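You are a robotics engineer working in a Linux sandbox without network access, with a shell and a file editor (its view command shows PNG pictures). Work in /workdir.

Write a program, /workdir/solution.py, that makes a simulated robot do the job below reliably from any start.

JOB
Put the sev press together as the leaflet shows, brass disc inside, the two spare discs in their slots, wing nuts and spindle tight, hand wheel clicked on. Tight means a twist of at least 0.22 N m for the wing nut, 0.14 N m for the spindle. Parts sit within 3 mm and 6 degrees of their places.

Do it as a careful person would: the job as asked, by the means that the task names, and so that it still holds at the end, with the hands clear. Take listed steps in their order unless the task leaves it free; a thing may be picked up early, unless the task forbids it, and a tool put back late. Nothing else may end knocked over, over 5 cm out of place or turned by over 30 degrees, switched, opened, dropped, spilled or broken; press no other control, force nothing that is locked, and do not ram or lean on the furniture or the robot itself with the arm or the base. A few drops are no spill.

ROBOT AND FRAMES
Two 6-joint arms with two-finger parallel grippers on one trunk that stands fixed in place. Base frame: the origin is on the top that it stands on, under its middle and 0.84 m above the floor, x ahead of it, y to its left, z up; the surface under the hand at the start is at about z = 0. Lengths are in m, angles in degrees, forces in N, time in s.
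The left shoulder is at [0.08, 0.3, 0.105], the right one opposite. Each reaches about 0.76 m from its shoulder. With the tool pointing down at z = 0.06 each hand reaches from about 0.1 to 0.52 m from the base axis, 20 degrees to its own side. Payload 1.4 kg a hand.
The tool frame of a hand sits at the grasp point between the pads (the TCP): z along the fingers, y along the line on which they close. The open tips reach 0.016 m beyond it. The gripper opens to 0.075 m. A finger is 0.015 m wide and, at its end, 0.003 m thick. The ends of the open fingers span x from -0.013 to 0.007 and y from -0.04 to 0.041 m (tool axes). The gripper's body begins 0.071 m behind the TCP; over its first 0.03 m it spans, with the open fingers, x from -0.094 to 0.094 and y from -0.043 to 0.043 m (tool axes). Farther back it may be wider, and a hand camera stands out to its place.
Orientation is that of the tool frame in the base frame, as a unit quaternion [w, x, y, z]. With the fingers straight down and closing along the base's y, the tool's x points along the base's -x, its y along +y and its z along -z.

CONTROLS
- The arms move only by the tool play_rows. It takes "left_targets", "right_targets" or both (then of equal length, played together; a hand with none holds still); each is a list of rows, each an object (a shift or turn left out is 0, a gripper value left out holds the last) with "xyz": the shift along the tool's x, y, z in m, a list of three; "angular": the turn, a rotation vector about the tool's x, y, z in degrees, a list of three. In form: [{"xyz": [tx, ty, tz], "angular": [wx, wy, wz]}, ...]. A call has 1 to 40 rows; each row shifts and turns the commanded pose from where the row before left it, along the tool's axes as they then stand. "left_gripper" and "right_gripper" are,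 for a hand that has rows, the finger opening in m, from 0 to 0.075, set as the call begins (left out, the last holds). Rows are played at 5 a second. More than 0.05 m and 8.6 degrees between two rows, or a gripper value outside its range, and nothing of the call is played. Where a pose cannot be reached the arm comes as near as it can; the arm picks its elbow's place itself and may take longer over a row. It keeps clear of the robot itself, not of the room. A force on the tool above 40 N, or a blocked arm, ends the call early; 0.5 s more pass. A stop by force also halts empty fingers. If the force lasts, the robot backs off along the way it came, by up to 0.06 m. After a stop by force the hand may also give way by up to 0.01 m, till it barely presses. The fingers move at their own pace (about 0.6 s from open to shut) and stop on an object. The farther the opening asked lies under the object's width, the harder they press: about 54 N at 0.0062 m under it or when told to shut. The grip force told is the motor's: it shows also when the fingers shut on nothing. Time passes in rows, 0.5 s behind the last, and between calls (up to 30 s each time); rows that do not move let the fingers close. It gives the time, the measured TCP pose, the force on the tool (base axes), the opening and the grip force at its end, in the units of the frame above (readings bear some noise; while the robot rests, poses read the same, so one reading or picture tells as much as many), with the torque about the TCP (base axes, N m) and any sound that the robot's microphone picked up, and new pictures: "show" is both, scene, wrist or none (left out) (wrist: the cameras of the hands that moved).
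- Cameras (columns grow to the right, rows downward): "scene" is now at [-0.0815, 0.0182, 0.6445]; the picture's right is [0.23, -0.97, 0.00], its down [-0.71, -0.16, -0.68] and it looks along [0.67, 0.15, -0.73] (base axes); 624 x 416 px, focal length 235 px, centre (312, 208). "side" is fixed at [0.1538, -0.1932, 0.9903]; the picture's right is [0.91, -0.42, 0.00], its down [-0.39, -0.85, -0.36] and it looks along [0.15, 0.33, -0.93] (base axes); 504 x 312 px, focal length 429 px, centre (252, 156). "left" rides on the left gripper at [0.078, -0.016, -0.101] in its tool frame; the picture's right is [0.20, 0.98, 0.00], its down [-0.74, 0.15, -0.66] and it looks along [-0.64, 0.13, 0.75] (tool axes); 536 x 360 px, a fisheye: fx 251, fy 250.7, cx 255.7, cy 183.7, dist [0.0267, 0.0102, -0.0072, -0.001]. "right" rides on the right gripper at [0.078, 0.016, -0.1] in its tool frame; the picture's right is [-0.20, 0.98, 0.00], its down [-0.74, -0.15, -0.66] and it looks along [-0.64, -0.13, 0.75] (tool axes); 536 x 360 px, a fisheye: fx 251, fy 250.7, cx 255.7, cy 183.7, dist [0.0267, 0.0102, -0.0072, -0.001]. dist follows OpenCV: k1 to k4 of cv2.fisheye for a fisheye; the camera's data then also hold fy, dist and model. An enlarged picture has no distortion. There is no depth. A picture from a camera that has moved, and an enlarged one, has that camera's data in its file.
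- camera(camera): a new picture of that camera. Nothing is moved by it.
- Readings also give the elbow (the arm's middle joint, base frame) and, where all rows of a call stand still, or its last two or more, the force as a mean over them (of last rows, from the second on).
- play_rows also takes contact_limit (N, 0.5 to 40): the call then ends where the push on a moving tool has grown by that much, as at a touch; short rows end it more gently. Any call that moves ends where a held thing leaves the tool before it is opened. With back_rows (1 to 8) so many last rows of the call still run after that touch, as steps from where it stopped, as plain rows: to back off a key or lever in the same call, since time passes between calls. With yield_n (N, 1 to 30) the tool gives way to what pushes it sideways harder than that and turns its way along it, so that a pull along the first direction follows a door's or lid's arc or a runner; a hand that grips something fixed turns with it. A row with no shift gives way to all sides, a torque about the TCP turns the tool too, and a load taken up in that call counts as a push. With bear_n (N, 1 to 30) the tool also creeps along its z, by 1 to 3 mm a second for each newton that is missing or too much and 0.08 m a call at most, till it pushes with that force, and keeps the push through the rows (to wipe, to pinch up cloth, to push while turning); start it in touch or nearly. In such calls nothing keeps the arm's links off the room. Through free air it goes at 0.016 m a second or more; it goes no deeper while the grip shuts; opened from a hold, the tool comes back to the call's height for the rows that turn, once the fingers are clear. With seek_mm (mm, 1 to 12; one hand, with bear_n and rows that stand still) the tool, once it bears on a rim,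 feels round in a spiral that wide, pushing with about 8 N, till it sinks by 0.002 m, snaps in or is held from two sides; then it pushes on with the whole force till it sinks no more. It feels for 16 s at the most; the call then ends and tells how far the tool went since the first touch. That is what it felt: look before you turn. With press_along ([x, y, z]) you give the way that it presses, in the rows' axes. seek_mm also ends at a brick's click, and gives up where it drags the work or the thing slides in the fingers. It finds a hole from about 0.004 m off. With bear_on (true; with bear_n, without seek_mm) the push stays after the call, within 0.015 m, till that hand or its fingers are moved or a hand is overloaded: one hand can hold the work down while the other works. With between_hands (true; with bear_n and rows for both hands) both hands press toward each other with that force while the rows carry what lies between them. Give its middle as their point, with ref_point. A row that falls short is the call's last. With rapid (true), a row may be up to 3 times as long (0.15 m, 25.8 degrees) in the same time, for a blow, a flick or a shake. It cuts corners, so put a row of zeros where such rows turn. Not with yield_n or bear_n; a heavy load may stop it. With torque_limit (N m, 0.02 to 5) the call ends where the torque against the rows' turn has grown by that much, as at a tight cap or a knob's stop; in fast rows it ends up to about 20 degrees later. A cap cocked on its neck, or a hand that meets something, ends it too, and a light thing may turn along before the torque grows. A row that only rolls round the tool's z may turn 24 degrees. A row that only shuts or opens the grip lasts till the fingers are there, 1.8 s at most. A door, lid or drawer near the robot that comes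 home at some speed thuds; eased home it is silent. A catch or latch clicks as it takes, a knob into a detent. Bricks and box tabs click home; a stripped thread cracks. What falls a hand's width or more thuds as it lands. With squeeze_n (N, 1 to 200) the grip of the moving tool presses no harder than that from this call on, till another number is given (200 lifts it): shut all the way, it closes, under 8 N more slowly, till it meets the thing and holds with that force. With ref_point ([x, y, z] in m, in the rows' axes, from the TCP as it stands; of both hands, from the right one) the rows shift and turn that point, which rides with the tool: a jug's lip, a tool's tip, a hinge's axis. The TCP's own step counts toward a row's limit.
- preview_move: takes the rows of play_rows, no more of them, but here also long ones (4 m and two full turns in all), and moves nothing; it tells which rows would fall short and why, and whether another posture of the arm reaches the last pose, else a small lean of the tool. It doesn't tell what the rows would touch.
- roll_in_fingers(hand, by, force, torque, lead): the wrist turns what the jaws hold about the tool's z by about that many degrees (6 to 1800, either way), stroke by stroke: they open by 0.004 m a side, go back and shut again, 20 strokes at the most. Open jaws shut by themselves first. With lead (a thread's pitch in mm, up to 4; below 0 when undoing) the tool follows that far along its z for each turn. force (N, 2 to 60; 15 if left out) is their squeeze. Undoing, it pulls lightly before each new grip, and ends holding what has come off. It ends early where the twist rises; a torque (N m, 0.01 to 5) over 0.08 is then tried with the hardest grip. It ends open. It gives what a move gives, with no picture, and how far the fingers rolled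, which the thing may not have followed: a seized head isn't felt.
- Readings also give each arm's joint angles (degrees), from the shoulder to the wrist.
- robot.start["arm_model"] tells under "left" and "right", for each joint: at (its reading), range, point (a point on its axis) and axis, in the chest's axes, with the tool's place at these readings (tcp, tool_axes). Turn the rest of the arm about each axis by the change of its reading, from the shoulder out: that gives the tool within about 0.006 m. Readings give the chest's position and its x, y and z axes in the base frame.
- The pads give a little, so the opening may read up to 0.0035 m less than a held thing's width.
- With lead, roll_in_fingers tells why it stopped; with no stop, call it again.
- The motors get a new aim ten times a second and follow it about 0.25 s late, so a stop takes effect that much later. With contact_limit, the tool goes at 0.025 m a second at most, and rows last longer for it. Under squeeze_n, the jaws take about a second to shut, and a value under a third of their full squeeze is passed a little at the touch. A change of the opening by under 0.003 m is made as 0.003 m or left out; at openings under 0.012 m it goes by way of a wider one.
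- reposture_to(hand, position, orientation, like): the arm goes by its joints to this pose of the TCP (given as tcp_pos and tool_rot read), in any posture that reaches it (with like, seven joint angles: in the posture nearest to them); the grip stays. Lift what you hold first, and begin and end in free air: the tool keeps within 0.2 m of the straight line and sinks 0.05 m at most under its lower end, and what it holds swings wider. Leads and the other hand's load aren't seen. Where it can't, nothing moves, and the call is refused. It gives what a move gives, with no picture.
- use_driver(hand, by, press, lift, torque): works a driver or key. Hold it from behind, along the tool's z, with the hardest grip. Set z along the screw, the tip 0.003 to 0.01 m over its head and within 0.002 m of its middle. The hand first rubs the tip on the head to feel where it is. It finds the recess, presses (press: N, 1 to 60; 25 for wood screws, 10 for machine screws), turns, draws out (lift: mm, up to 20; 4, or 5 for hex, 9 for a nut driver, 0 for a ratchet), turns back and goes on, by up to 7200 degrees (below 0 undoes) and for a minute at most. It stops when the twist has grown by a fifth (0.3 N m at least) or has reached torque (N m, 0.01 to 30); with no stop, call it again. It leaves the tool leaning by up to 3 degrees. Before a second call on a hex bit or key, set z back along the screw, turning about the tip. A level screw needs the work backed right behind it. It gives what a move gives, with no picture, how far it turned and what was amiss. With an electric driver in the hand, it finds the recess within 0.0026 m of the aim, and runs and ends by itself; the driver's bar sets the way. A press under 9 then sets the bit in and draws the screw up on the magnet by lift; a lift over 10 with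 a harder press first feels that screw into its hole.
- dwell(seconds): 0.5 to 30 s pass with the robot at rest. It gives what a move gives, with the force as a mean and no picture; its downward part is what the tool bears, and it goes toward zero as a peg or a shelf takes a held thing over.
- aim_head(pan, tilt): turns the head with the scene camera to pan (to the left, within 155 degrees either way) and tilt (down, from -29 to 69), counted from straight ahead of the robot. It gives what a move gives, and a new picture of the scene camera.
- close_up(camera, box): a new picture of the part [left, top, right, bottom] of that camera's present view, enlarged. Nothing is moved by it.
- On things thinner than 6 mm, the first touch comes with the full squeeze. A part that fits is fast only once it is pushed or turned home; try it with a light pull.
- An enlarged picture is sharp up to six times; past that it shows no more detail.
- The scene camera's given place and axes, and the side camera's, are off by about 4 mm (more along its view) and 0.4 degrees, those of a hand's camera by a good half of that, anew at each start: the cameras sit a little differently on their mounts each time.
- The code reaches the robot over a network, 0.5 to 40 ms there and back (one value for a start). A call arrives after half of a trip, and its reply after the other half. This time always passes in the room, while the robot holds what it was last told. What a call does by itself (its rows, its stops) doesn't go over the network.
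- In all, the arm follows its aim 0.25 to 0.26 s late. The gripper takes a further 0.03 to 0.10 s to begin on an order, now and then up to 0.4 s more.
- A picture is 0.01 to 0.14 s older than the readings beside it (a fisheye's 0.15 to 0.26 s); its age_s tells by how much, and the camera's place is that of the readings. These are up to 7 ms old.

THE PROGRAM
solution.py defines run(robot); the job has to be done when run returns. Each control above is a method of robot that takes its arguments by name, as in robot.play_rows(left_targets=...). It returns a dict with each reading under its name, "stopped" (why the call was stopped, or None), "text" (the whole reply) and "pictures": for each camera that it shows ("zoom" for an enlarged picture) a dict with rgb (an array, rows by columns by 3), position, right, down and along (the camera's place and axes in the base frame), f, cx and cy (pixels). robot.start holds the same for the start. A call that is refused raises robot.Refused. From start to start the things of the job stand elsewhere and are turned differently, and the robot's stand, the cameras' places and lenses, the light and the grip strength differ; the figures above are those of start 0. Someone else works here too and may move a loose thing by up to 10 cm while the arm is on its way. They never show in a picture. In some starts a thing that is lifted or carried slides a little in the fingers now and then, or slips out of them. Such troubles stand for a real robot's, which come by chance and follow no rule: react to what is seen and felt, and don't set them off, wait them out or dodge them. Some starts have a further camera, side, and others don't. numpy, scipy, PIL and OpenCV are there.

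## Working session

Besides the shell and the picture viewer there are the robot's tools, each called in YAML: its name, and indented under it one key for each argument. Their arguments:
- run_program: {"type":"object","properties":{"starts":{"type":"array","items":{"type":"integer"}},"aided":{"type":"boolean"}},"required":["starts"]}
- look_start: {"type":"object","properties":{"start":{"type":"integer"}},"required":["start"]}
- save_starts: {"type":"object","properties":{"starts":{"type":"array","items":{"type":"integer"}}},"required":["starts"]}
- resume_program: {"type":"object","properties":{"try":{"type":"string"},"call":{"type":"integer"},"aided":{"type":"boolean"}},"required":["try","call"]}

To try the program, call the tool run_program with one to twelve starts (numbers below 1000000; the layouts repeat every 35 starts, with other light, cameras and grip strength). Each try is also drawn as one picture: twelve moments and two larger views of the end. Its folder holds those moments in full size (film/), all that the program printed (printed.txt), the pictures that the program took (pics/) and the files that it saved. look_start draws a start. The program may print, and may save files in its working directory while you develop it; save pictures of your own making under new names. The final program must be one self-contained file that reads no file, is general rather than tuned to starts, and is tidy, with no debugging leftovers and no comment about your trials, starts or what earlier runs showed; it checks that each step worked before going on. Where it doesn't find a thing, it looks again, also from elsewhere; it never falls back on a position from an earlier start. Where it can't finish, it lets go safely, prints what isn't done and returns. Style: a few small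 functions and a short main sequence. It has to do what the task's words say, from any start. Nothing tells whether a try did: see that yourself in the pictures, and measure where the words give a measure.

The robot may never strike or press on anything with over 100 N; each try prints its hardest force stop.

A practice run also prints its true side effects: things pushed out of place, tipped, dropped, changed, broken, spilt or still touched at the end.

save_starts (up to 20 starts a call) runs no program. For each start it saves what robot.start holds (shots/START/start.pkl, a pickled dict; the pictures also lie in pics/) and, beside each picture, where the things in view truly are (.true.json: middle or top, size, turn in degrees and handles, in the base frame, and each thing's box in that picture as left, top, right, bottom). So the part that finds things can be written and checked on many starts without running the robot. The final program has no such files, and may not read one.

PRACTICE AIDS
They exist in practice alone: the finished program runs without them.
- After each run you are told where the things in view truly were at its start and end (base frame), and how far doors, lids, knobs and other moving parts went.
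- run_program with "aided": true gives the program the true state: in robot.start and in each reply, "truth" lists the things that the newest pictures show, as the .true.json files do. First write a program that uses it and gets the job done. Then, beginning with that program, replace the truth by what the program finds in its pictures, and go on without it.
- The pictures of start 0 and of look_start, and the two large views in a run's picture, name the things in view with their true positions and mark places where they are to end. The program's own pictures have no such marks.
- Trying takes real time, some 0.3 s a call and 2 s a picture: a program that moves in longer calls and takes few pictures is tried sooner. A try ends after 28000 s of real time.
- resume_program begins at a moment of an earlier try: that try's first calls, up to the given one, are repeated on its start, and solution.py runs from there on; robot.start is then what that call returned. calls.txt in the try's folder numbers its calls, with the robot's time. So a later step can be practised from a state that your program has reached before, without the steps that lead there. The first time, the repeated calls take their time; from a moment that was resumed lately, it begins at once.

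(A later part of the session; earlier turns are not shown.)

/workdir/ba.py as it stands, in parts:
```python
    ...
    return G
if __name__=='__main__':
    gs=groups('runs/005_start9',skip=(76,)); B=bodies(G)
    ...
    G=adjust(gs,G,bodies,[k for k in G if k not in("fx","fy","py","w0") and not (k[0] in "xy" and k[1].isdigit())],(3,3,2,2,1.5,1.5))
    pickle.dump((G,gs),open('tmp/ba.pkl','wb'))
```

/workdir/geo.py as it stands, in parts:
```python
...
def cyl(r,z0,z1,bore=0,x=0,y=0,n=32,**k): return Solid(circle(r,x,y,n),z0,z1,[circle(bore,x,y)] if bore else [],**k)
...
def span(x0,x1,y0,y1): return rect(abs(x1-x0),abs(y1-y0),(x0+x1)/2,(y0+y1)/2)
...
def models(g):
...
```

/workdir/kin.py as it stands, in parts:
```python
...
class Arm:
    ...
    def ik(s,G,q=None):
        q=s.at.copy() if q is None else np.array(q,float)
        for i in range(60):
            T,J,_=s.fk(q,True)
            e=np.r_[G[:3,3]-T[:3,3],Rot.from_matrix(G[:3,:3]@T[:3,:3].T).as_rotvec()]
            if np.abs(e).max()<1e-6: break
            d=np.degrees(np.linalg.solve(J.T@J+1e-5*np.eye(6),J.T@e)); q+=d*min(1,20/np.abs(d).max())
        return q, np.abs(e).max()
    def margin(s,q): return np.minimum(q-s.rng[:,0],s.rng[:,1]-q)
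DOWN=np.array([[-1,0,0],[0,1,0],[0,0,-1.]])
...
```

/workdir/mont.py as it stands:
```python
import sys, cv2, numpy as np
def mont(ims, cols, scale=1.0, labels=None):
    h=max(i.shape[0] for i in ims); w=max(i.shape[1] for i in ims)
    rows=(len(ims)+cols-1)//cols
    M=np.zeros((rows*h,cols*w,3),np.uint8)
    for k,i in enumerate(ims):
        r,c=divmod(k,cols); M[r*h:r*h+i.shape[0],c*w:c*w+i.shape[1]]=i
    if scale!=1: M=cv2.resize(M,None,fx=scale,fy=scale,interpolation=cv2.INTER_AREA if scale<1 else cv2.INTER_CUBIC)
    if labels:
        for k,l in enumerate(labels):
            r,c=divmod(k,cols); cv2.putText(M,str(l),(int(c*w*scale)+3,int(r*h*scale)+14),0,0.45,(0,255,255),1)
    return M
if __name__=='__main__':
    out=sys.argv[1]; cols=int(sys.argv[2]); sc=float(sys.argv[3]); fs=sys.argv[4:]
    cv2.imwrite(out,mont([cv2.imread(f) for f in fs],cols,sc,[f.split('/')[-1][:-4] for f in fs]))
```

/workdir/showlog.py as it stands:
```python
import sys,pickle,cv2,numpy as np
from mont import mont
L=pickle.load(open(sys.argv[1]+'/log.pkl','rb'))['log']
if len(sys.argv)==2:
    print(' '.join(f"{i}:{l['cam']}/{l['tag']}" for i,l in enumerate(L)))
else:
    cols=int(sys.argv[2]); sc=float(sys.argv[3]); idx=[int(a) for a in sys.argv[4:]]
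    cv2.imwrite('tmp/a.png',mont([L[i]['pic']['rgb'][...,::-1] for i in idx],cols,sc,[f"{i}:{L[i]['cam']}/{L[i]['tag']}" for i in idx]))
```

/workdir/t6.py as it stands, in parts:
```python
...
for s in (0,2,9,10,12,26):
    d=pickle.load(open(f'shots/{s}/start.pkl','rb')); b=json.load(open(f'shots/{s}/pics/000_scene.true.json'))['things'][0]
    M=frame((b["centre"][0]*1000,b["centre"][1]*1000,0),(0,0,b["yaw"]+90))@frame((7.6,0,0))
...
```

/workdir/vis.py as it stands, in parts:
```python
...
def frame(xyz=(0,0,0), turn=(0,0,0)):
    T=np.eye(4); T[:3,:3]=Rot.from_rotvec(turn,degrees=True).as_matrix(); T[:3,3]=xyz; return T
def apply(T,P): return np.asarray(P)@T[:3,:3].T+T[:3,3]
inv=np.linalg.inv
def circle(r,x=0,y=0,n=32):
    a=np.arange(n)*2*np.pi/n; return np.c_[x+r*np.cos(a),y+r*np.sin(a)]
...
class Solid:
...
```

View /workdir/tmp/b.png

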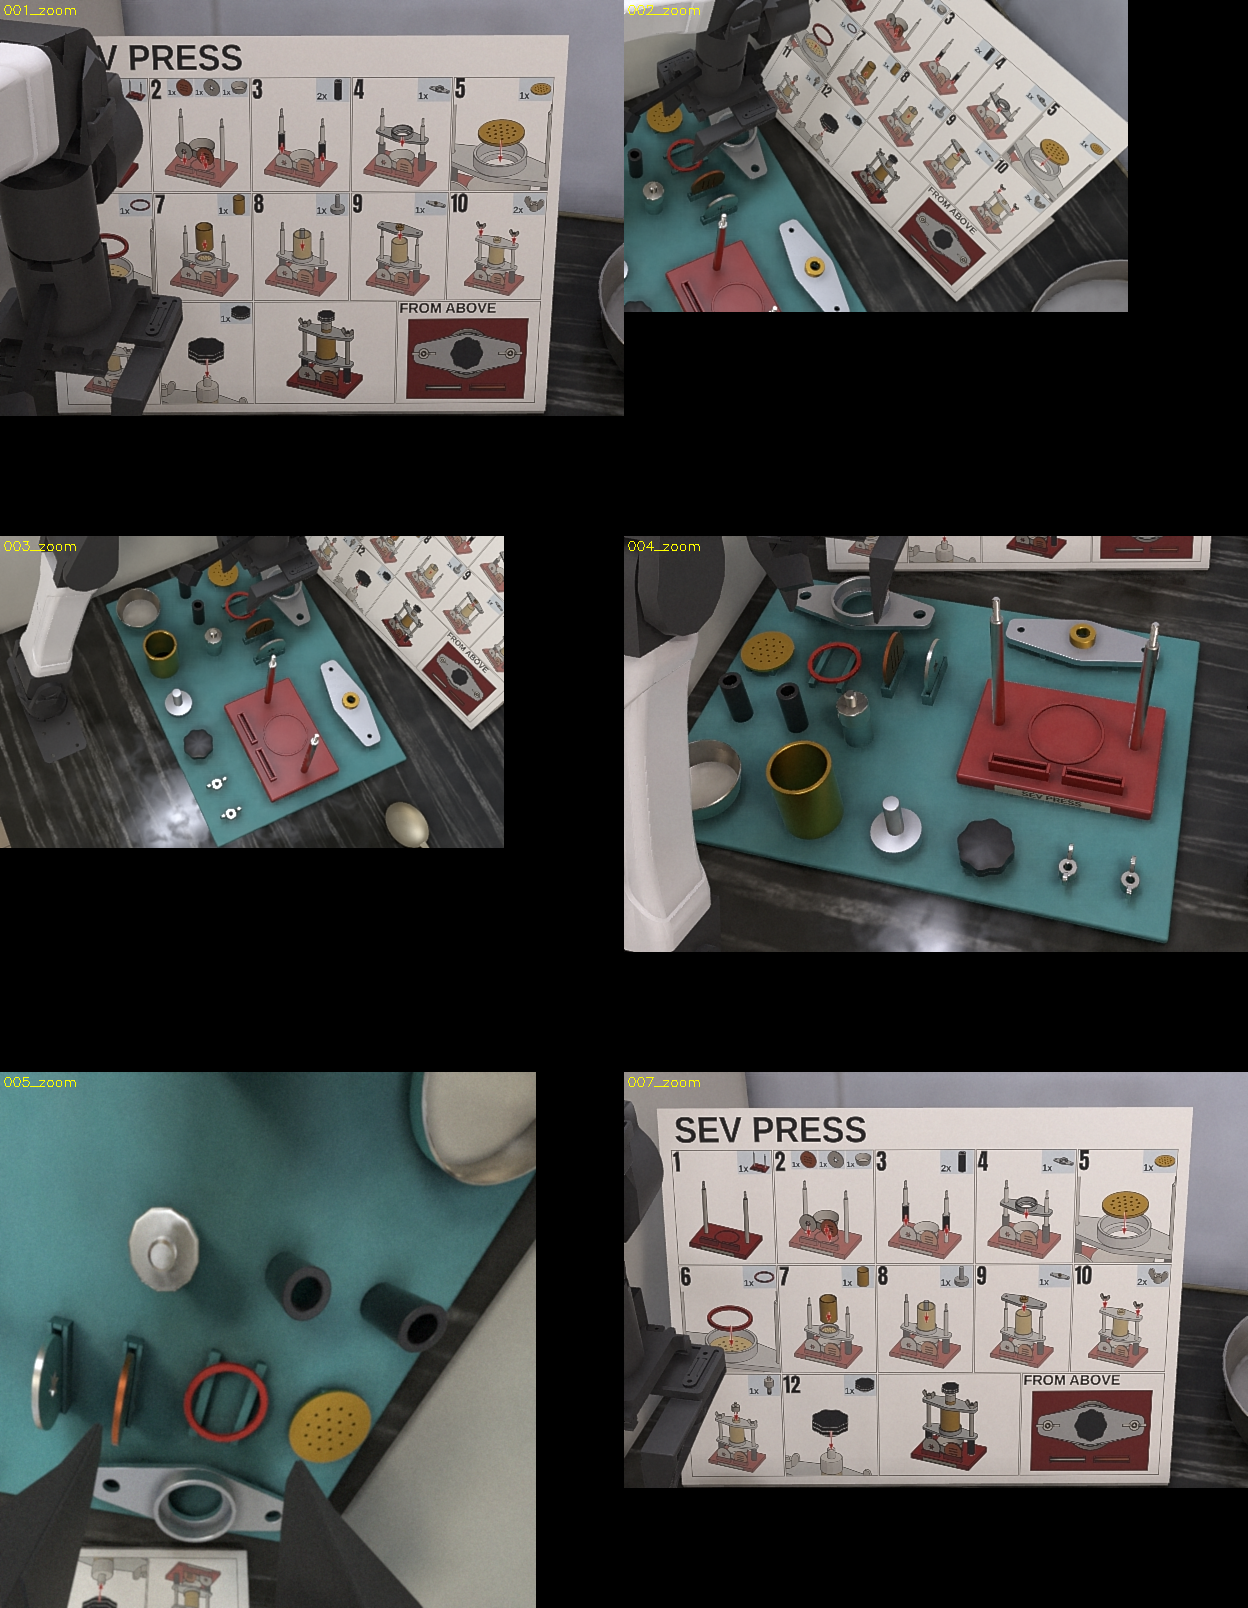

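View /workdir/tmp/a.png

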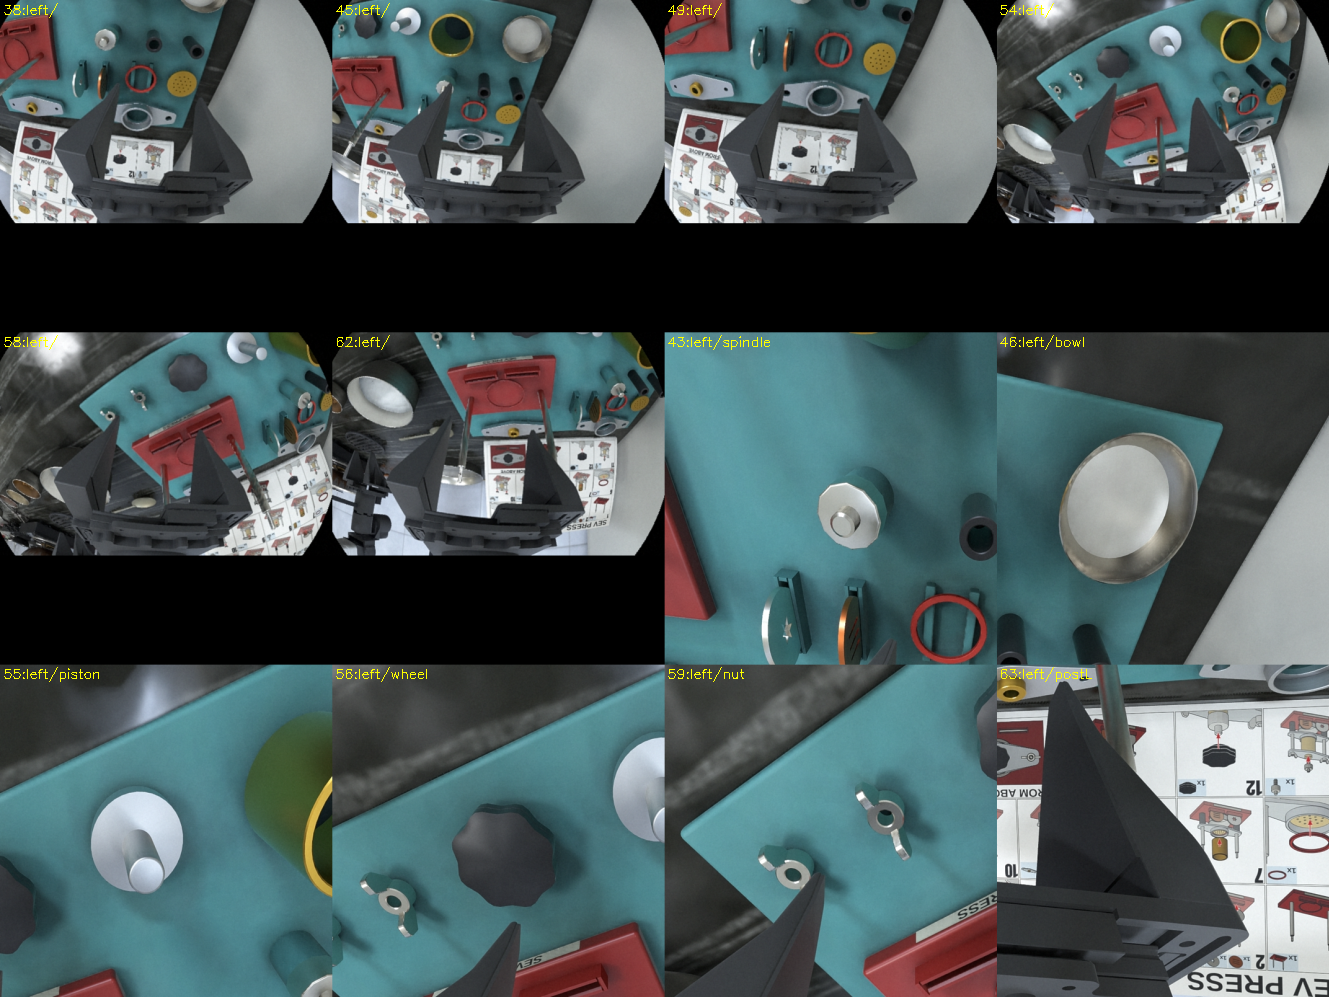

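```bash
cd /workdir; cat > col.py <<'EOF'
# offline reach / collision check of grasps (press frame, mm)
import pickle, json, sys
from geo import *
from kin import Arm, DOWN
g=pickle.load(open('tmp/ba.pkl','rb')); g=g if isinstance(g,dict) else g[0]
MOD=models(g)
def tool(p,yaw,lean,tilt=0,at=(0,0,0)):
    T=np.eye(4); T[:3,3]=p; T[:3,:3]=Rot.from_euler('ZXY',[yaw,tilt,-lean],degrees=True).as_matrix()@DOWN
    return T@frame(-np.array(at,float))
def box(x,y,z,n=6):
    return np.stack(np.meshgrid(*[np.linspace(a,b,max(2,int(abs(b-a)/n)+1)) for a,b in(x,y,z)]),-1).reshape(-1,3)
def ball(c,r):
    v=np.random.default_rng(0).normal(size=(120,3)); return c+r*v/np.linalg.norm(v,axis=1)[:,None]
def cloud(w):
    F=[]
    for z in np.arange(16,-63,-3):
        far=np.interp(-z,[-16,4,38,62],[-6,-20,-45,-75]); near=np.interp(-z,[-16,0,65],[7,8,20]); t=np.interp(-z,[-16,10,48,62],[2.5,8,24,28])
        for s in(1,-1): F.append(box((far,near),(s*w/2,s*(w/2+t)),(z,z),3))
    B=[box((-94,22),(s*w/2,s*(w/2+28)),(-72,-62),4) for s in(1,-1)]+[box((-94,6),(-43,43),(-92,-68),4)]
    B+=[np.c_[circle(31,-44,0,24),np.full(24,z)] for z in range(-200,-90,8)]+[ball(np.array([88,-18,-112]),21)]
    B+=[ball(np.array([-15,0,-135])*(1-f)+np.array([88,-18,-112])*f,7)[:20] for f in np.linspace(0,1,18)]
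    return np.concatenate(F),np.concatenate(B)
def dist(P,obs):
    best=(999,'')
    for name,model,T in obs:
        Q=apply(inv(T),P)
        for s in model:
            c=(s.low.mean(0)+s.high.mean(0))/2; r=np.linalg.norm(np.r_[s.low,s.high]-c,axis=1).max()
            q=Q[np.linalg.norm(Q-c,axis=1)<r+40]
            if not len(q): continue
            d=(q@s.planes[:,:3].T+s.planes[:,3]).max(1)
            for h in s.holes[:1]: d=np.maximum(d,-(q@h[:,:3].T+h[:,3])[:,np.abs(h[:,2])<.5].max(1))
            best=min(best,(round(float(d.min()),1),name))
    return best
KIT=dict(bowl=(-120,295,8),disc1=(42,135,8),disc2=(42,175,8),spacer1=(-35,300,8),spacer2=(-35,245,8),cradle=(115,235,16),brass=(37,305,16),ring=(37,235,16),barrel=(-120,195,8),piston=(-127,118,8),bridge=(115,5,16),nut1=(-127,-25,8),nut2=(-127,-75,8),spindle=(-35,185,9),wheel=(-127,42,8))
END=dict(bowl=(0,0,20),disc1=(-48,32,20),disc2=(-48,-32,20),spacer1=(0,-62,20),spacer2=(0,62,20),cradle=(0,0,70),brass=(0,0,76),ring=(0,0,79),barrel=(0,0,83),piston=(0,0,79),bridge=(0,0,154),nut1=(0,62,162),nut2=(0,-62,162),spindle=(0,0,143),wheel=(0,0,190))
ROOM=[('wall',[Solid(span(-400,500,365,400),-50,600)],np.eye(4)),('floor',[Solid(span(-400,500,-400,400),-50,8)],np.eye(4)),
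      ('leaflet',[Solid(span(185,195,0,360),0,200,top=span(240,250,0,360))],np.eye(4)),('flour',[cyl(80,0,70,0,-70,-235)],np.eye(4)),('base',MOD['base'],np.eye(4))]
def scene(name):
    obs=list(ROOM); done=True
    for n in KIT:
        if n==name: done=False; continue
        obs.append((n,MOD[n.rstrip('12')],frame(END[n],(0,0,90*n.startswith('disc'))) if done else frame(KIT[n])))
    return obs
LAYS=[]
for s in range(35):
    b=json.load(open(f'shots/{s}/pics/000_scene.true.json'))['things'][0]
    LAYS.append(frame((b["centre"][0]*1000,b["centre"][1]*1000,0),(0,0,b["yaw"]+90))@frame((7.6,0,0)))
ARM=Arm(pickle.load(open('shots/0/start.pkl','rb')),'left')
P=np.array([[*L[:2,3],np.degrees(np.arctan2(L[1,0],L[0,0]))] for L in LAYS])
EXT=[LAYS[i] for i in sorted({*P.argmin(0),*P.argmax(0),np.hypot(P[:,0]-60,P[:,1]-300).argmax()})]
def reach(T,lays=None):
    out=[]
    for L in lays or EXT:
        G=L@T; G[:3,3]/=1000; q,e=ARM.ik(G); m=ARM.margin(q); out.append((round(float(m.min()),1) if e<1e-4 else -99,int(m.argmin())+1))
    return min(out)
def check(name,T,w,skip=('floor',)):
    F,B=cloud(w); obs=scene(name)
    return dist(apply(T,F),[o for o in obs if o[0] not in skip]),dist(apply(T,B),obs),reach(T)
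if __name__=='__main__':
    print(P.round(0).T); print(ARM.rng.T)
EOF
python col.py
```

```text
[[377. 375. 362. 358. 376. 359. 370. 368. 354. 353. 345. 362. 373. 345. 366. 356. 359. 368. 352. 349. 377. 364. 374. 350. 366. 363. 376. 374. 362. 375. 366. 370. 346.
  358. 373.]
 [ 83. 169. 173.  63.  78.  72. 165. 121.  85.  62. 176. 124. 190. 175. 175. 189. 187. 132. 135.  60. 171. 110. 158. 168. 170. 127.  79.  81. 168. 187. 177. 168. 162.
   68. 172.]
 [  0.  -1.   6.   1.   6.   7.   0.   5.  -3.   3.  -6.   2.   0.   0.   3.  -1.   1.   3.   2.   1.   2.  -2.   2.  -2.  -1.  -3.   5.   0.   6.   1.   5.  -2.  -3.
    6.  -2.]]
[[-148.  -88.    2.  -88.    2. -118.]
 [ 173.  118.  175.   88.  178.  118.]]
```

```bash
cd /workdir; cat > t7.py <<'EOF'
from col import *
def table(name,gp,w,yaws,leans,hover,at=(0,0,8),extra=(8,5),final=0,tilt=0):
    print('=====',name)
    for lean in leans:
        for where in('pick','place'):
            row=[]
            for yaw in yaws:
                p=np.array((KIT if where=='pick' else END)[name],float)+gp+[0,0,final*(where=='place')]
                T=tool(p,yaw,lean,tilt,at); f,b,r=check(name,T,min(75,w+2*extra[where=='place']))
                up=frame((0,0,hover[where=='place']))@T; r=min(r,reach(up))
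                c=min(f,b); row.append(f"{yaw}:{c[0]:.0f}{c[1][:5]}/r{r[0]:.0f}j{r[1]}"+('*' if c[0]>3 and r[0]>2 else ''))
            print(lean,where,' '.join(row))
if __name__=='__main__':
    Y=[-110,-90,-70,-50,-35,-20,0,20,40,60]
    table('spacer1',[0,0,44],20,Y,[25,35,42],(60,145),final=15)
    table('spacer2',[0,0,44],20,Y,[25,35,42],(60,145),final=15)
    table('cradle',[0,0,14],59.5,Y,[20,28,35],(60,118))
EOF
time python t7.py
```

```text
===== spacer1
25 pick -110:-17wall/r-36j6 -90:-17wall/r-18j6 -70:-18wall/r-0j4 -50:-17wall/r10j4 -35:-16wall/r17j4 -20:3wall/r25j4* 0:18space/r33j4* 20:3wall/r35j4 40:-6wall/r31j4 60:-6wall/r25j4
25 place -110:-1base/r-99j4 -90:-3base/r-12j4 -70:-1base/r1j4 -50:-1base/r5j4 -35:-1base/r4j4 -20:-1base/r-1j4 0:-1base/r-99j4 20:-1base/r-99j4 40:-1base/r-99j4 60:-1base/r-99j4
35 pick -110:-18wall/r-40j6 -90:-18wall/r-24j6 -70:-18wall/r-8j4 -50:-18wall/r6j4 -35:-18wall/r18j4 -20:-0wall/r30j4 0:18space/r29j3* 20:9wall/r29j3* 40:4barre/r32j3* 60:5barre/r29j4*
35 place -110:-1base/r-99j4 -90:-1base/r0j4 -70:-1base/r15j4 -50:-1base/r24j4 -35:-1base/r24j4 -20:-1base/r18j4 0:-1base/r4j4 20:-1base/r-99j4 40:-1base/r-99j4 60:-1base/r-99j4
42 pick -110:-17wall/r-43j6 -90:-17wall/r-28j6 -70:-17wall/r-13j4 -50:-18wall/r3j4 -35:-17wall/r18j4 -20:-2wall/r27j3 0:18space/r23j3* 20:12space/r23j3* 40:-2barre/r27j3 60:1barre/r30j4
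42 place -110:2base/r-19j4 -90:-1base/r3j4 -70:2base/r21j4 -50:2base/r32j4 -35:2base/r36j4 -20:2base/r29j4 0:2base/r13j4 20:2base/r-16j4 40:2base/r-99j4 60:2base/r-99j4
===== spacer2
25 pick -110:-18wall/r-29j6 -90:-17wall/r-10j6 -70:-17wall/r5j4 -50:11wall/r15j4* -35:18spind/r22j4* -20:18barre/r29j4* 0:19spind/r35j4* 20:14spind/r33j4* 40:11spind/r27j4* 60:16spind/r20j4*
25 place -110:-1base/r-25j4 -90:-1base/r-14j4 -70:-1base/r-4j4 -50:-1base/r5j4 -35:-1base/r10j4 -20:-1base/r12j4 0:-1base/r7j4 20:-1base/r-2j4 40:-1base/r-13j4 60:-1base/r-25j4
35 pick -110:-17wall/r-34j6 -90:-17wall/r-17j6 -70:-18wall/r-1j4 -50:3wall/r13j4 -35:20barre/r24j4* -20:13barre/r29j3* 0:13barre/r28j3* 20:10barre/r30j3* 40:8spind/r32j4* 60:11spind/r20j4*
35 place -110:-1base/r-31j4 -90:-1base/r-16j4 -70:-1base/r-1j4 -50:-1base/r13j4 -35:-1base/r20j4 -20:-1base/r24j4 0:-1base/r18j4 20:-1base/r5j4 40:-1base/r-12j4 60:-1base/r-30j4
42 pick -110:-18wall/r-38j6 -90:-18wall/r-22j6 -70:-18wall/r-5j4 -50:-0wall/r11j4 -35:20barre/r25j4* -20:8barre/r23j3* 0:8barre/r22j3* 20:3barre/r25j3 40:3pisto/r32j3* 60:8spind/r20j4*
42 place -110:2base/r-36j4 -90:2base/r-19j4 -70:2base/r0j4 -50:2base/r18j4 -35:2base/r27j4 -20:2base/r32j4 0:2base/r25j4 20:2base/r9j4 40:2base/r-12j4 60:2base/r-35j4
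===== cradle
20 pick -110:-13wall/r-20j4 -90:-15wall/r-8j4 -70:-1wall/r3j4 -50:13leafl/r14j4* -35:14leafl/r20j4* -20:22leafl/r26j4* 0:27spind/r30j4* 20:22leafl/r31j4* 40:13leafl/r27j4* 60:14ring/r20j4*
20 place -110:8base/r-13j4 -90:8base/r-4j4 -70:8base/r4j4* -50:-4base/r8j4 -35:-5base/r9j4 -20:-5base/r7j4 0:-3base/r2j4 20:-5base/r-6j4 40:-5base/r-16j4 60:1base/r-30j4
28 pick -110:-17wall/r-99j4 -90:-17wall/r-17j4 -70:-10wall/r2j4 -50:16ring/r18j4* -35:22ring/r28j4* -20:27ring/r36j4* 0:16spind/r43j4* 20:13spind/r44j4* 40:20ring/r37j4* 60:12ring/r26j4*
28 place -110:3base/r-15j4 -90:7base/r-2j4 -70:3base/r9j4* -50:-4base/r17j4 -35:-5base/r21j4 -20:-5base/r19j4 0:-2base/r11j4 20:-5base/r-1j4 40:-5base/r-16j4 60:-2base/r-99j4
35 pick -110:-17wall/r-99j4 -90:-17wall/r-99j4 -70:-17wall/r0j4 -50:13wall/r21j4* -35:20ring/r35j4* -20:26ring/r45j4* 0:7spind/r52j3* 20:4spind/r54j4* 40:18ring/r44j4* 60:12ring/r29j4*
35 place -110:-2base/r-17j4 -90:-1base/r-2j4 -70:-2base/r13j4 -50:-4base/r24j4 -35:-5base/r29j4 -20:-5base/r28j4 0:-3base/r18j4 20:-5base/r3j4 40:-5base/r-17j4 60:-5base/r-99j4
real	0m7.259s
user	0m11.269s
sys	0m0.308s
```

```bash
cd /workdir; cat > t8.py <<'EOF'
from t7 import *
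table('cradle',[0,0,13],59.5,[-72,-68,-64,-60,-56],[20,23,26],(30,105),final=8,extra=(7,4))
Y=[-110,-90,-75,-60,-45,-20,0,20,40,60]
table('brass',[0,0,2],51,Y,[0,5,10],(30,20),final=13,at=(2,0,14.5),extra=(6,3))
table('ring',[0,0,2],51,[-90,-60,0,20,40,60,90],[0,5,10],(30,20),final=10,at=(2,0,14.5),extra=(6,3))
table('barrel',[0,0,60],51,Y,[15,22,30],(80,25),extra=(7,4))
table('piston',[0,0,48],14,Y,[22,28,34],(80,75),final=10,at=(0,0,10),extra=(8,3))
EOF
time python t8.py
```

```text
===== cradle
20 pick -72:-3wall/r10j4 -68:1wall/r12j4 -64:6wall/r14j4* -60:11wall/r16j4* -56:15leafl/r18j4*
20 place -72:12base/r4j4* -68:9base/r6j4* -64:5base/r7j4* -60:2base/r8j4 -56:-0base/r9j4
23 pick -72:-7wall/r9j4 -68:-3wall/r12j4 -64:2wall/r14j4 -60:7wall/r17j4* -56:13wall/r19j4*
23 place -72:11base/r6j4* -68:7base/r8j4* -64:2base/r9j4 -60:-0base/r11j4 -56:-3base/r12j4
26 pick -72:-10wall/r9j4 -68:-6wall/r12j4 -64:-1wall/r14j4 -60:4wall/r17j4* -56:10wall/r20j4*
26 place -72:7base/r8j4* -68:5base/r10j4* -64:1base/r12j4 -60:-2base/r13j4 -56:-4base/r15j4
===== brass
0 pick -110:-17wall/r-20j6 -90:-17wall/r2j6 -75:-18wall/r17j6 -60:-17wall/r19j4 -45:-9wall/r17j4 -20:-3wall/r15j4 0:0wall/r13j4 20:-18wall/r12j4 40:-18wall/r12j4 60:-18wall/r13j4
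0 place -110:-1base/r4j4 -90:-0base/r2j4 -75:-1base/r1j4 -60:-4base/r-0j4 -45:-5base/r-1j4 -20:-1base/r-0j4 0:1cradl/r1j4 20:-1base/r3j4 40:-4base/r5j4 60:-4base/r7j4
5 pick -110:-18wall/r-22j6 -90:-17wall/r-1j6 -75:-18wall/r15j6 -60:-17wall/r19j4 -45:-16wall/r19j4 -20:-5wall/r20j4 0:0wall/r20j4 20:-18wall/r20j4 40:-18wall/r20j4 60:-18wall/r20j4
5 place -110:1cradl/r7j4 -90:1cradl/r7j4 -75:1cradl/r7j4 -60:-2base/r8j4 -45:-4base/r8j4 -20:-1base/r8j4 0:1cradl/r7j4 20:-1base/r7j4 40:-5base/r6j4 60:-2base/r6j4
10 pick -110:-17wall/r-24j6 -90:-18wall/r-3j6 -75:-17wall/r12j6 -60:-17wall/r18j4 -45:-17wall/r21j4 -20:-8wall/r25j4 0:0wall/r27j4 20:-17wall/r28j4 40:-18wall/r28j4 60:-18wall/r27j4
10 place -110:0cradl/r8j4 -90:0cradl/r12j4 -75:0cradl/r13j4 -60:-2base/r15j4 -45:-3base/r15j4 -20:-1base/r15j4 0:0cradl/r13j4 20:-1base/r10j4 40:-3base/r7j4 60:-2base/r4j4
===== ring
0 pick -90:11spind/r12j6* -60:20spind/r21j4* 0:70wall/r17j4* 20:41wall/r17j4* 40:23wall/r17j4* 60:17wall/r18j4* 90:25spind/r20j4*
0 place -90:-0base/r2j4 -60:-4base/r-0j4 0:1cradl/r1j4 20:-1base/r3j4 40:-4base/r5j4 60:-4base/r7j4 90:-0base/r-11j6
5 pick -90:12spind/r9j6* -60:21spind/r22j4* 0:70wall/r24j4* 20:44wall/r24j4* 40:27wall/r24j4* 60:23wall/r24j4* 90:21spind/r23j4*
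5 place -90:1cradl/r7j4 -60:-2base/r8j4 0:1cradl/r7j4 20:-1base/r7j4 40:-5base/r6j4 60:-2base/r6j4 90:1cradl/r-13j6
10 pick -90:2wall/r7j6 -60:20spind/r23j4* 0:30spind/r31j4* 20:46wall/r31j4* 40:32wall/r30j4* 60:30wall/r28j4* 90:18spind/r23j4*
10 place -90:0cradl/r12j4 -60:-2base/r15j4 0:0cradl/r13j4 20:-1base/r10j4 40:-3base/r7j4 60:-2base/r4j4 90:0cradl/r-15j6
===== barrel
15 pick -110:29spind/r-23j6 -90:32spind/r-5j4 -75:30spind/r-1j4 -60:37spind/r2j4* -45:30pisto/r6j4* -20:28pisto/r11j4* 0:28pisto/r12j4* 20:26pisto/r9j4* 40:34pisto/r5j4* 60:30spind/r0j4
15 place -110:24base/r-3j4 -90:40base/r3j4* -75:26base/r6j4* -60:19base/r9j4* -45:13base/r10j4* -20:7base/r9j4* 0:12base/r6j4* 20:7base/r1j4 40:10base/r-5j4 60:19base/r-12j4
22 pick -110:24wall/r-28j6 -90:23wall/r-10j6 -75:32wall/r-4j4 -60:40spind/r0j4 -45:34pisto/r6j4* -20:28pisto/r14j4* 0:27pisto/r15j4* 20:24pisto/r11j4* 40:28pisto/r5j4* 60:32spind/r-1j4
22 place -110:18base/r-4j4 -90:29base/r5j4* -75:20base/r11j4* -60:15base/r16j4* -45:8base/r20j4* -20:7base/r19j4* 0:12base/r14j4* 20:7base/r5j4* 40:6base/r-5j4 60:15base/r-16j4
30 pick -110:15wall/r-33j6 -90:13wall/r-17j6 -75:22wall/r-9j4 -60:40spind/r-3j4 -45:37pisto/r4j4* -20:29pisto/r16j4* 0:27pisto/r18j4* 20:22pisto/r12j4* 40:25pisto/r4j4* 60:33spind/r-5j4
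30 place -110:12base/r-7j4 -90:27base/r6j4* -75:15base/r15j4* -60:9base/r23j4* -45:3base/r28j4 -20:7base/r30j4* 0:13base/r22j4* 20:7base/r9j4* 40:1base/r-6j4 60:9base/r-22j4
===== piston
22 pick -110:90base/r-9j6 -90:79base/r-3j4 -75:65base/r2j4 -60:59base/r7j4* -45:64base/r11j4* -20:33wheel/r17j4* 0:34wheel/r17j4* 20:31wheel/r11j4* 40:76base/r4j4* 60:90base/r-3j4
22 place -110:-1barre/r-17j4 -90:-1barre/r-7j4 -75:-1barre/r-0j4 -60:-1barre/r5j4 -45:-1barre/r9j4 -20:-1barre/r7j4 0:-1barre/r1j4 20:-1barre/r-8j4 40:-1barre/r-22j4 60:-1barre/r-99j4
28 pick -110:92base/r-15j6 -90:86base/r-6j4 -75:83base/r-0j4 -60:68base/r6j4* -45:94floor/r12j4* -20:94floor/r20j4* 0:34wheel/r19j4* 20:30wheel/r11j4* 40:84base/r2j4 60:92base/r-6j4
28 place -110:-1barre/r-18j4 -90:-1barre/r-6j4 -75:-1barre/r3j4 -60:-1barre/r10j4 -45:-1barre/r16j4 -20:-1barre/r16j4 0:-1barre/r8j4 20:-1barre/r-5j4 40:-1barre/r-21j4 60:-1barre/r-99j4
34 pick -110:80floor/r-21j6 -90:80floor/r-9j4 -75:80floor/r-3j4 -60:80floor/r4j4* -45:80floor/r11j4* -20:80floor/r22j4* 0:34wheel/r20j4* 20:30wheel/r10j4* 40:30wheel/r-1j4 60:80floor/r-9j4
34 place -110:-1barre/r-21j4 -90:-1barre/r-5j4 -75:-1barre/r6j4 -60:-1barre/r15j4 -45:-1barre/r22j4 -20:-1barre/r24j4 0:-1barre/r14j4 20:-1barre/r-1j4 40:-1barre/r-22j4 60:-1barre/r-99j4
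real	0m9.454s
user	0m13.648s
sys	0m0.328s
```

```bash
cd /workdir; cat > t9.py <<'EOF'
from t7 import *
Y=[-110,-90,-75,-60,-45,-20,0,20,40,60]
table('bridge',[0,0,14],26,Y,[18,24,30],(30,35),at=(0,0,11),extra=(7,4))
table('nut1',[0,0,6],14.4,Y,[20,26,32],(30,25),at=(0,0,11),extra=(7,4))
table('nut2',[0,0,6],14.4,Y,[20,26,32],(30,25),at=(0,0,11),extra=(7,4))
table('spindle',[0,0,39],27.7,Y,[20,26,32],(45,40),at=(0,0,8),extra=(7,4))
table('wheel',[0,0,16],45,Y,[20,26,32],(45,25),at=(0,0,8),extra=(7,4))
EOF
time python t9.py
```

```text
===== bridge
18 pick -110:30cradl/r1j4 -90:35base/r12j4* -75:33base/r18j4* -60:23bowl/r23j4* -45:-1base/r26j4 -20:-2barre/r28j4 0:-6pisto/r25j4 20:-5base/r19j4 40:15base/r10j4* 60:22cradl/r-1j4
18 place -110:9barre/r-15j4 -90:9barre/r-6j4 -75:9barre/r-1j4 -60:9barre/r2j4* -45:9barre/r4j4* -20:9barre/r3j4* 0:9barre/r-2j4 20:9barre/r-9j4 40:9barre/r-19j4 60:9barre/r-32j4
24 pick -110:31leafl/r2j4 -90:34base/r17j4* -75:31base/r26j4* -60:21bowl/r33j4* -45:-1base/r38j4 -20:-2barre/r39j4 0:-5pisto/r35j4 20:-4base/r26j4 40:13cradl/r13j4* 60:20bowl/r-3j4
24 place -110:9barre/r-15j4 -90:9barre/r-4j4 -75:9barre/r3j4* -60:9barre/r9j4* -45:9barre/r14j4* -20:9barre/r12j4* 0:9barre/r6j4* 20:9barre/r-4j4 40:9barre/r-18j4 60:9barre/r-99j4
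30 pick -110:28leafl/r1j4 -90:33base/r18j4* -75:30base/r30j4* -60:19bowl/r40j4* -45:2cradl/r48j4 -20:-3cradl/r50j4 0:-6pisto/r44j4 20:-4base/r33j4 40:8cradl/r16j4* 60:17cradl/r-6j4
30 place -110:8barre/r-17j4 -90:8barre/r-3j4 -75:8barre/r6j4* -60:8barre/r14j4* -45:8barre/r20j4* -20:8barre/r21j4* 0:8barre/r12j4* 20:8barre/r-1j4 40:8barre/r-18j4 60:8barre/r-99j4
===== nut1
20 pick -110:16wheel/r29j4* -90:20wheel/r34j3* -75:17wheel/r32j3* -60:13wheel/r31j3* -45:10wheel/r30j3* -20:13wheel/r30j3* 0:17wheel/r32j3* 20:14nut2/r27j4* 40:14nut2/r10j6* 60:14nut2/r-10j6
20 place -110:-1bridg/r-14j4 -90:-1bridg/r-6j4 -75:-1bridg/r-0j4 -60:-1bridg/r5j4 -45:-1bridg/r9j4 -20:-1bridg/r13j4 0:-1bridg/r9j4 20:-1bridg/r3j4 40:-1bridg/r-5j4 60:-1bridg/r-14j4
26 pick -110:13wheel/r29j4* -90:17wheel/r32j3* -75:14wheel/r29j3* -60:10wheel/r26j3* -45:8wheel/r25j3* -20:12wheel/r26j3* 0:18wheel/r28j3* 20:14nut2/r27j4* 40:13nut2/r6j6* 60:12nut2/r-14j6
26 place -110:-1bridg/r-17j4 -90:-1bridg/r-7j4 -75:-1bridg/r1j4 -60:-1bridg/r8j4 -45:-1bridg/r14j4 -20:-1bridg/r20j4 0:-1bridg/r15j4 20:-1bridg/r6j4 40:-1bridg/r-5j4 60:-1bridg/r-16j4
32 pick -110:10wheel/r27j6* -90:14wheel/r30j3* -75:11wheel/r25j3* -60:8wheel/r22j3* -45:6wheel/r20j3* -20:12wheel/r21j3* 0:18wheel/r24j3* 20:11nut2/r23j6* 40:10nut2/r1j6 60:10nut2/r-18j6
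32 place -110:-2bridg/r-21j4 -90:-2bridg/r-8j4 -75:-2bridg/r2j4 -60:-2bridg/r11j4 -45:-2bridg/r19j4 -20:-2bridg/r27j4 0:-2bridg/r21j4 20:-2bridg/r10j4 40:-2bridg/r-4j4 60:-2bridg/r-20j4
===== nut2
20 pick -110:21disc2/r34j4* -90:31base/r39j3* -75:33base/r37j3* -60:31base/r36j3* -45:30disc2/r36j3* -20:28disc2/r37j3* 0:39cradl/r32j4* 20:35base/r23j4* 40:32base/r7j6* 60:17flour/r-13j6
20 place -110:-1bridg/r-99j4 -90:-1bridg/r-6j4 -75:-1bridg/r0j4 -60:-1bridg/r4j4 -45:-1bridg/r4j4 -20:-1bridg/r0j4 0:-1bridg/r-8j4 20:-1bridg/r-99j4 40:-1bridg/r-99j4 60:-1bridg/r-99j4
26 pick -110:19disc2/r35j4* -90:29base/r35j3* -75:34base/r32j3* -60:33base/r31j3* -45:34base/r30j3* -20:39base/r32j3* 0:46base/r34j4* 20:39base/r22j4* 40:35base/r3j6* 60:14flour/r-17j6
26 place -110:-1bridg/r-13j4 -90:-1bridg/r3j4 -75:-1bridg/r11j4 -60:-1bridg/r16j4 -45:-1bridg/r17j4 -20:-1bridg/r12j4 0:-1bridg/r2j4 20:-1bridg/r-15j4 40:-1bridg/r-99j4 60:-1bridg/r-99j4
32 pick -110:16disc2/r36j4* -90:22wheel/r32j3* -75:25wheel/r28j3* -60:35wheel/r25j3* -45:35wheel/r24j3* -20:42base/r27j3* 0:44floor/r32j3* 20:44floor/r20j4* 40:37flour/r-1j6 60:15flour/r-20j6
32 place -110:-2bridg/r-9j4 -90:-2bridg/r6j4 -75:-2bridg/r16j4 -60:-2bridg/r23j4 -45:-2bridg/r28j4 -20:-2bridg/r22j4 0:-2bridg/r9j4 20:-2bridg/r-10j4 40:-2bridg/r-99j4 60:-2bridg/r-99j4
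===== spindle
20 pick -110:32bridg/r-16j6 -90:35wall/r4j6* -75:44wall/r14j4* -60:43bridg/r20j4* -45:32bridg/r25j4* -20:50base/r32j4* 0:68base/r35j4* 20:73base/r31j4* 40:62base/r26j4* 60:45bridg/r19j4*
20 place -110:5bridg/r-23j4 -90:5bridg/r-10j4 -75:5bridg/r-4j4 -60:5bridg/r0j4 -45:5bridg/r3j4* -20:5bridg/r1j4 0:5bridg/r-5j4 20:5bridg/r-14j4 40:5bridg/r-99j4 60:5bridg/r-99j4
26 pick -110:29wall/r-20j6 -90:28wall/r-1j6 -75:37wall/r12j4* -60:54wall/r19j4* -45:54base/r26j4* -20:53base/r37j4* 0:68base/r38j3* 20:73base/r35j4* 40:62base/r28j4* 60:46cradl/r19j4*
26 place -110:5bridg/r-20j4 -90:5bridg/r-8j4 -75:5bridg/r0j4 -60:5bridg/r7j4* -45:5bridg/r12j4* -20:5bridg/r11j4* 0:5bridg/r3j4* 20:5bridg/r-9j4 40:5bridg/r-27j4 60:5bridg/r-99j4
32 pick -110:24wall/r-24j6 -90:21wall/r-6j6 -75:30wall/r9j4* -60:48wall/r18j4* -45:65base/r28j4* -20:58base/r32j3* 0:68base/r33j3* 20:73base/r37j3* 40:62base/r29j4* 60:24disc1/r18j4*
32 place -110:5bridg/r-22j4 -90:5bridg/r-7j4 -75:5bridg/r3j4* -60:5bridg/r12j4* -45:5bridg/r18j4* -20:5bridg/r19j4* 0:5bridg/r10j4* 20:5bridg/r-5j4 40:5bridg/r-25j4 60:5bridg/r-99j4
===== wheel
20 pick -110:14disc1/r16j4* -90:22disc1/r22j4* -75:20disc1/r26j4* -60:19disc1/r30j3* -45:23bridg/r28j3* -20:33base/r27j3* 0:35bridg/r28j3* 20:22barre/r26j4* 40:21disc1/r16j6* 60:19disc1/r-4j6
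20 place -110:13spind/r-99j4 -90:12spind/r-15j4 -75:13spind/r-8j4 -60:12spind/r-3j4 -45:13spind/r-0j4 -20:13spind/r-2j4 0:12spind/r-8j4 20:13spind/r-19j4 40:13spind/r-99j4 60:12spind/r-99j4
26 pick -110:13disc1/r12j6* -90:22base/r21j4* -75:22disc1/r26j4* -60:23disc1/r27j3* -45:27base/r24j3* -20:36base/r23j3* 0:45bridg/r23j3* 20:30bridg/r25j4* 40:26disc1/r11j6* 60:22disc1/r-9j6
26 place -110:13spind/r-25j4 -90:12spind/r-11j4 -75:13spind/r-2j4 -60:12spind/r4j4* -45:13spind/r10j4* -20:13spind/r8j4* 0:12spind/r0j4 20:13spind/r-12j4 40:13spind/r-99j4 60:12spind/r-99j4
32 pick -110:12disc1/r5j6* -90:21base/r19j4* -75:24disc1/r26j4* -60:26base/r24j3* -45:29base/r21j3* -20:38base/r18j3* 0:50base/r19j3* 20:38base/r23j3* 40:30base/r6j6* 60:25disc1/r-14j6
32 place -110:13spind/r-25j4 -90:12spind/r-10j4 -75:13spind/r1j4 -60:12spind/r10j4* -45:13spind/r16j4* -20:13spind/r17j4* 0:12spind/r7j4* 20:13spind/r-8j4 40:13spind/r-99j4 60:12spind/r-99j4
real	0m11.805s
user	0m18.808s
sys	0m0.224s
```

```bash
cd /workdir; python showlog.py runs/006_start12 | cut -c1-900; python showlog.py runs/006_start12 3 0.8 0 2 1 6 8 7 9 11 10
```

```text
0:left/w0.075 1:left/tip 2:left/fing 3:left/w0.05 4:left/tip 5:left/fing 6:left/w0.025 7:left/tip 8:left/fing 9:left/w0.0 10:left/tip 11:left/fing 12:scene/ 13:scene/grip 14:side/ 15:side/grip 16:scene/ 17:scene/grip 18:side/ 19:side/grip 20:scene/ 21:scene/grip 22:side/ 23:side/grip 24:left/cal 25:left/cal 26:left/cal 27:left/cal 28:left/cal 29:left/cal 30:left/cal 31:left/cal 32:left/cal 33:left/cal 34:left/cal 35:left/cal 36:left/cal 37:left/cal 38:left/cal 39:left/cal 40:left/cal 41:left/cal 42:left/cal 43:left/cal 44:left/cal 45:left/cal 46:left/cal 47:left/cal
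```

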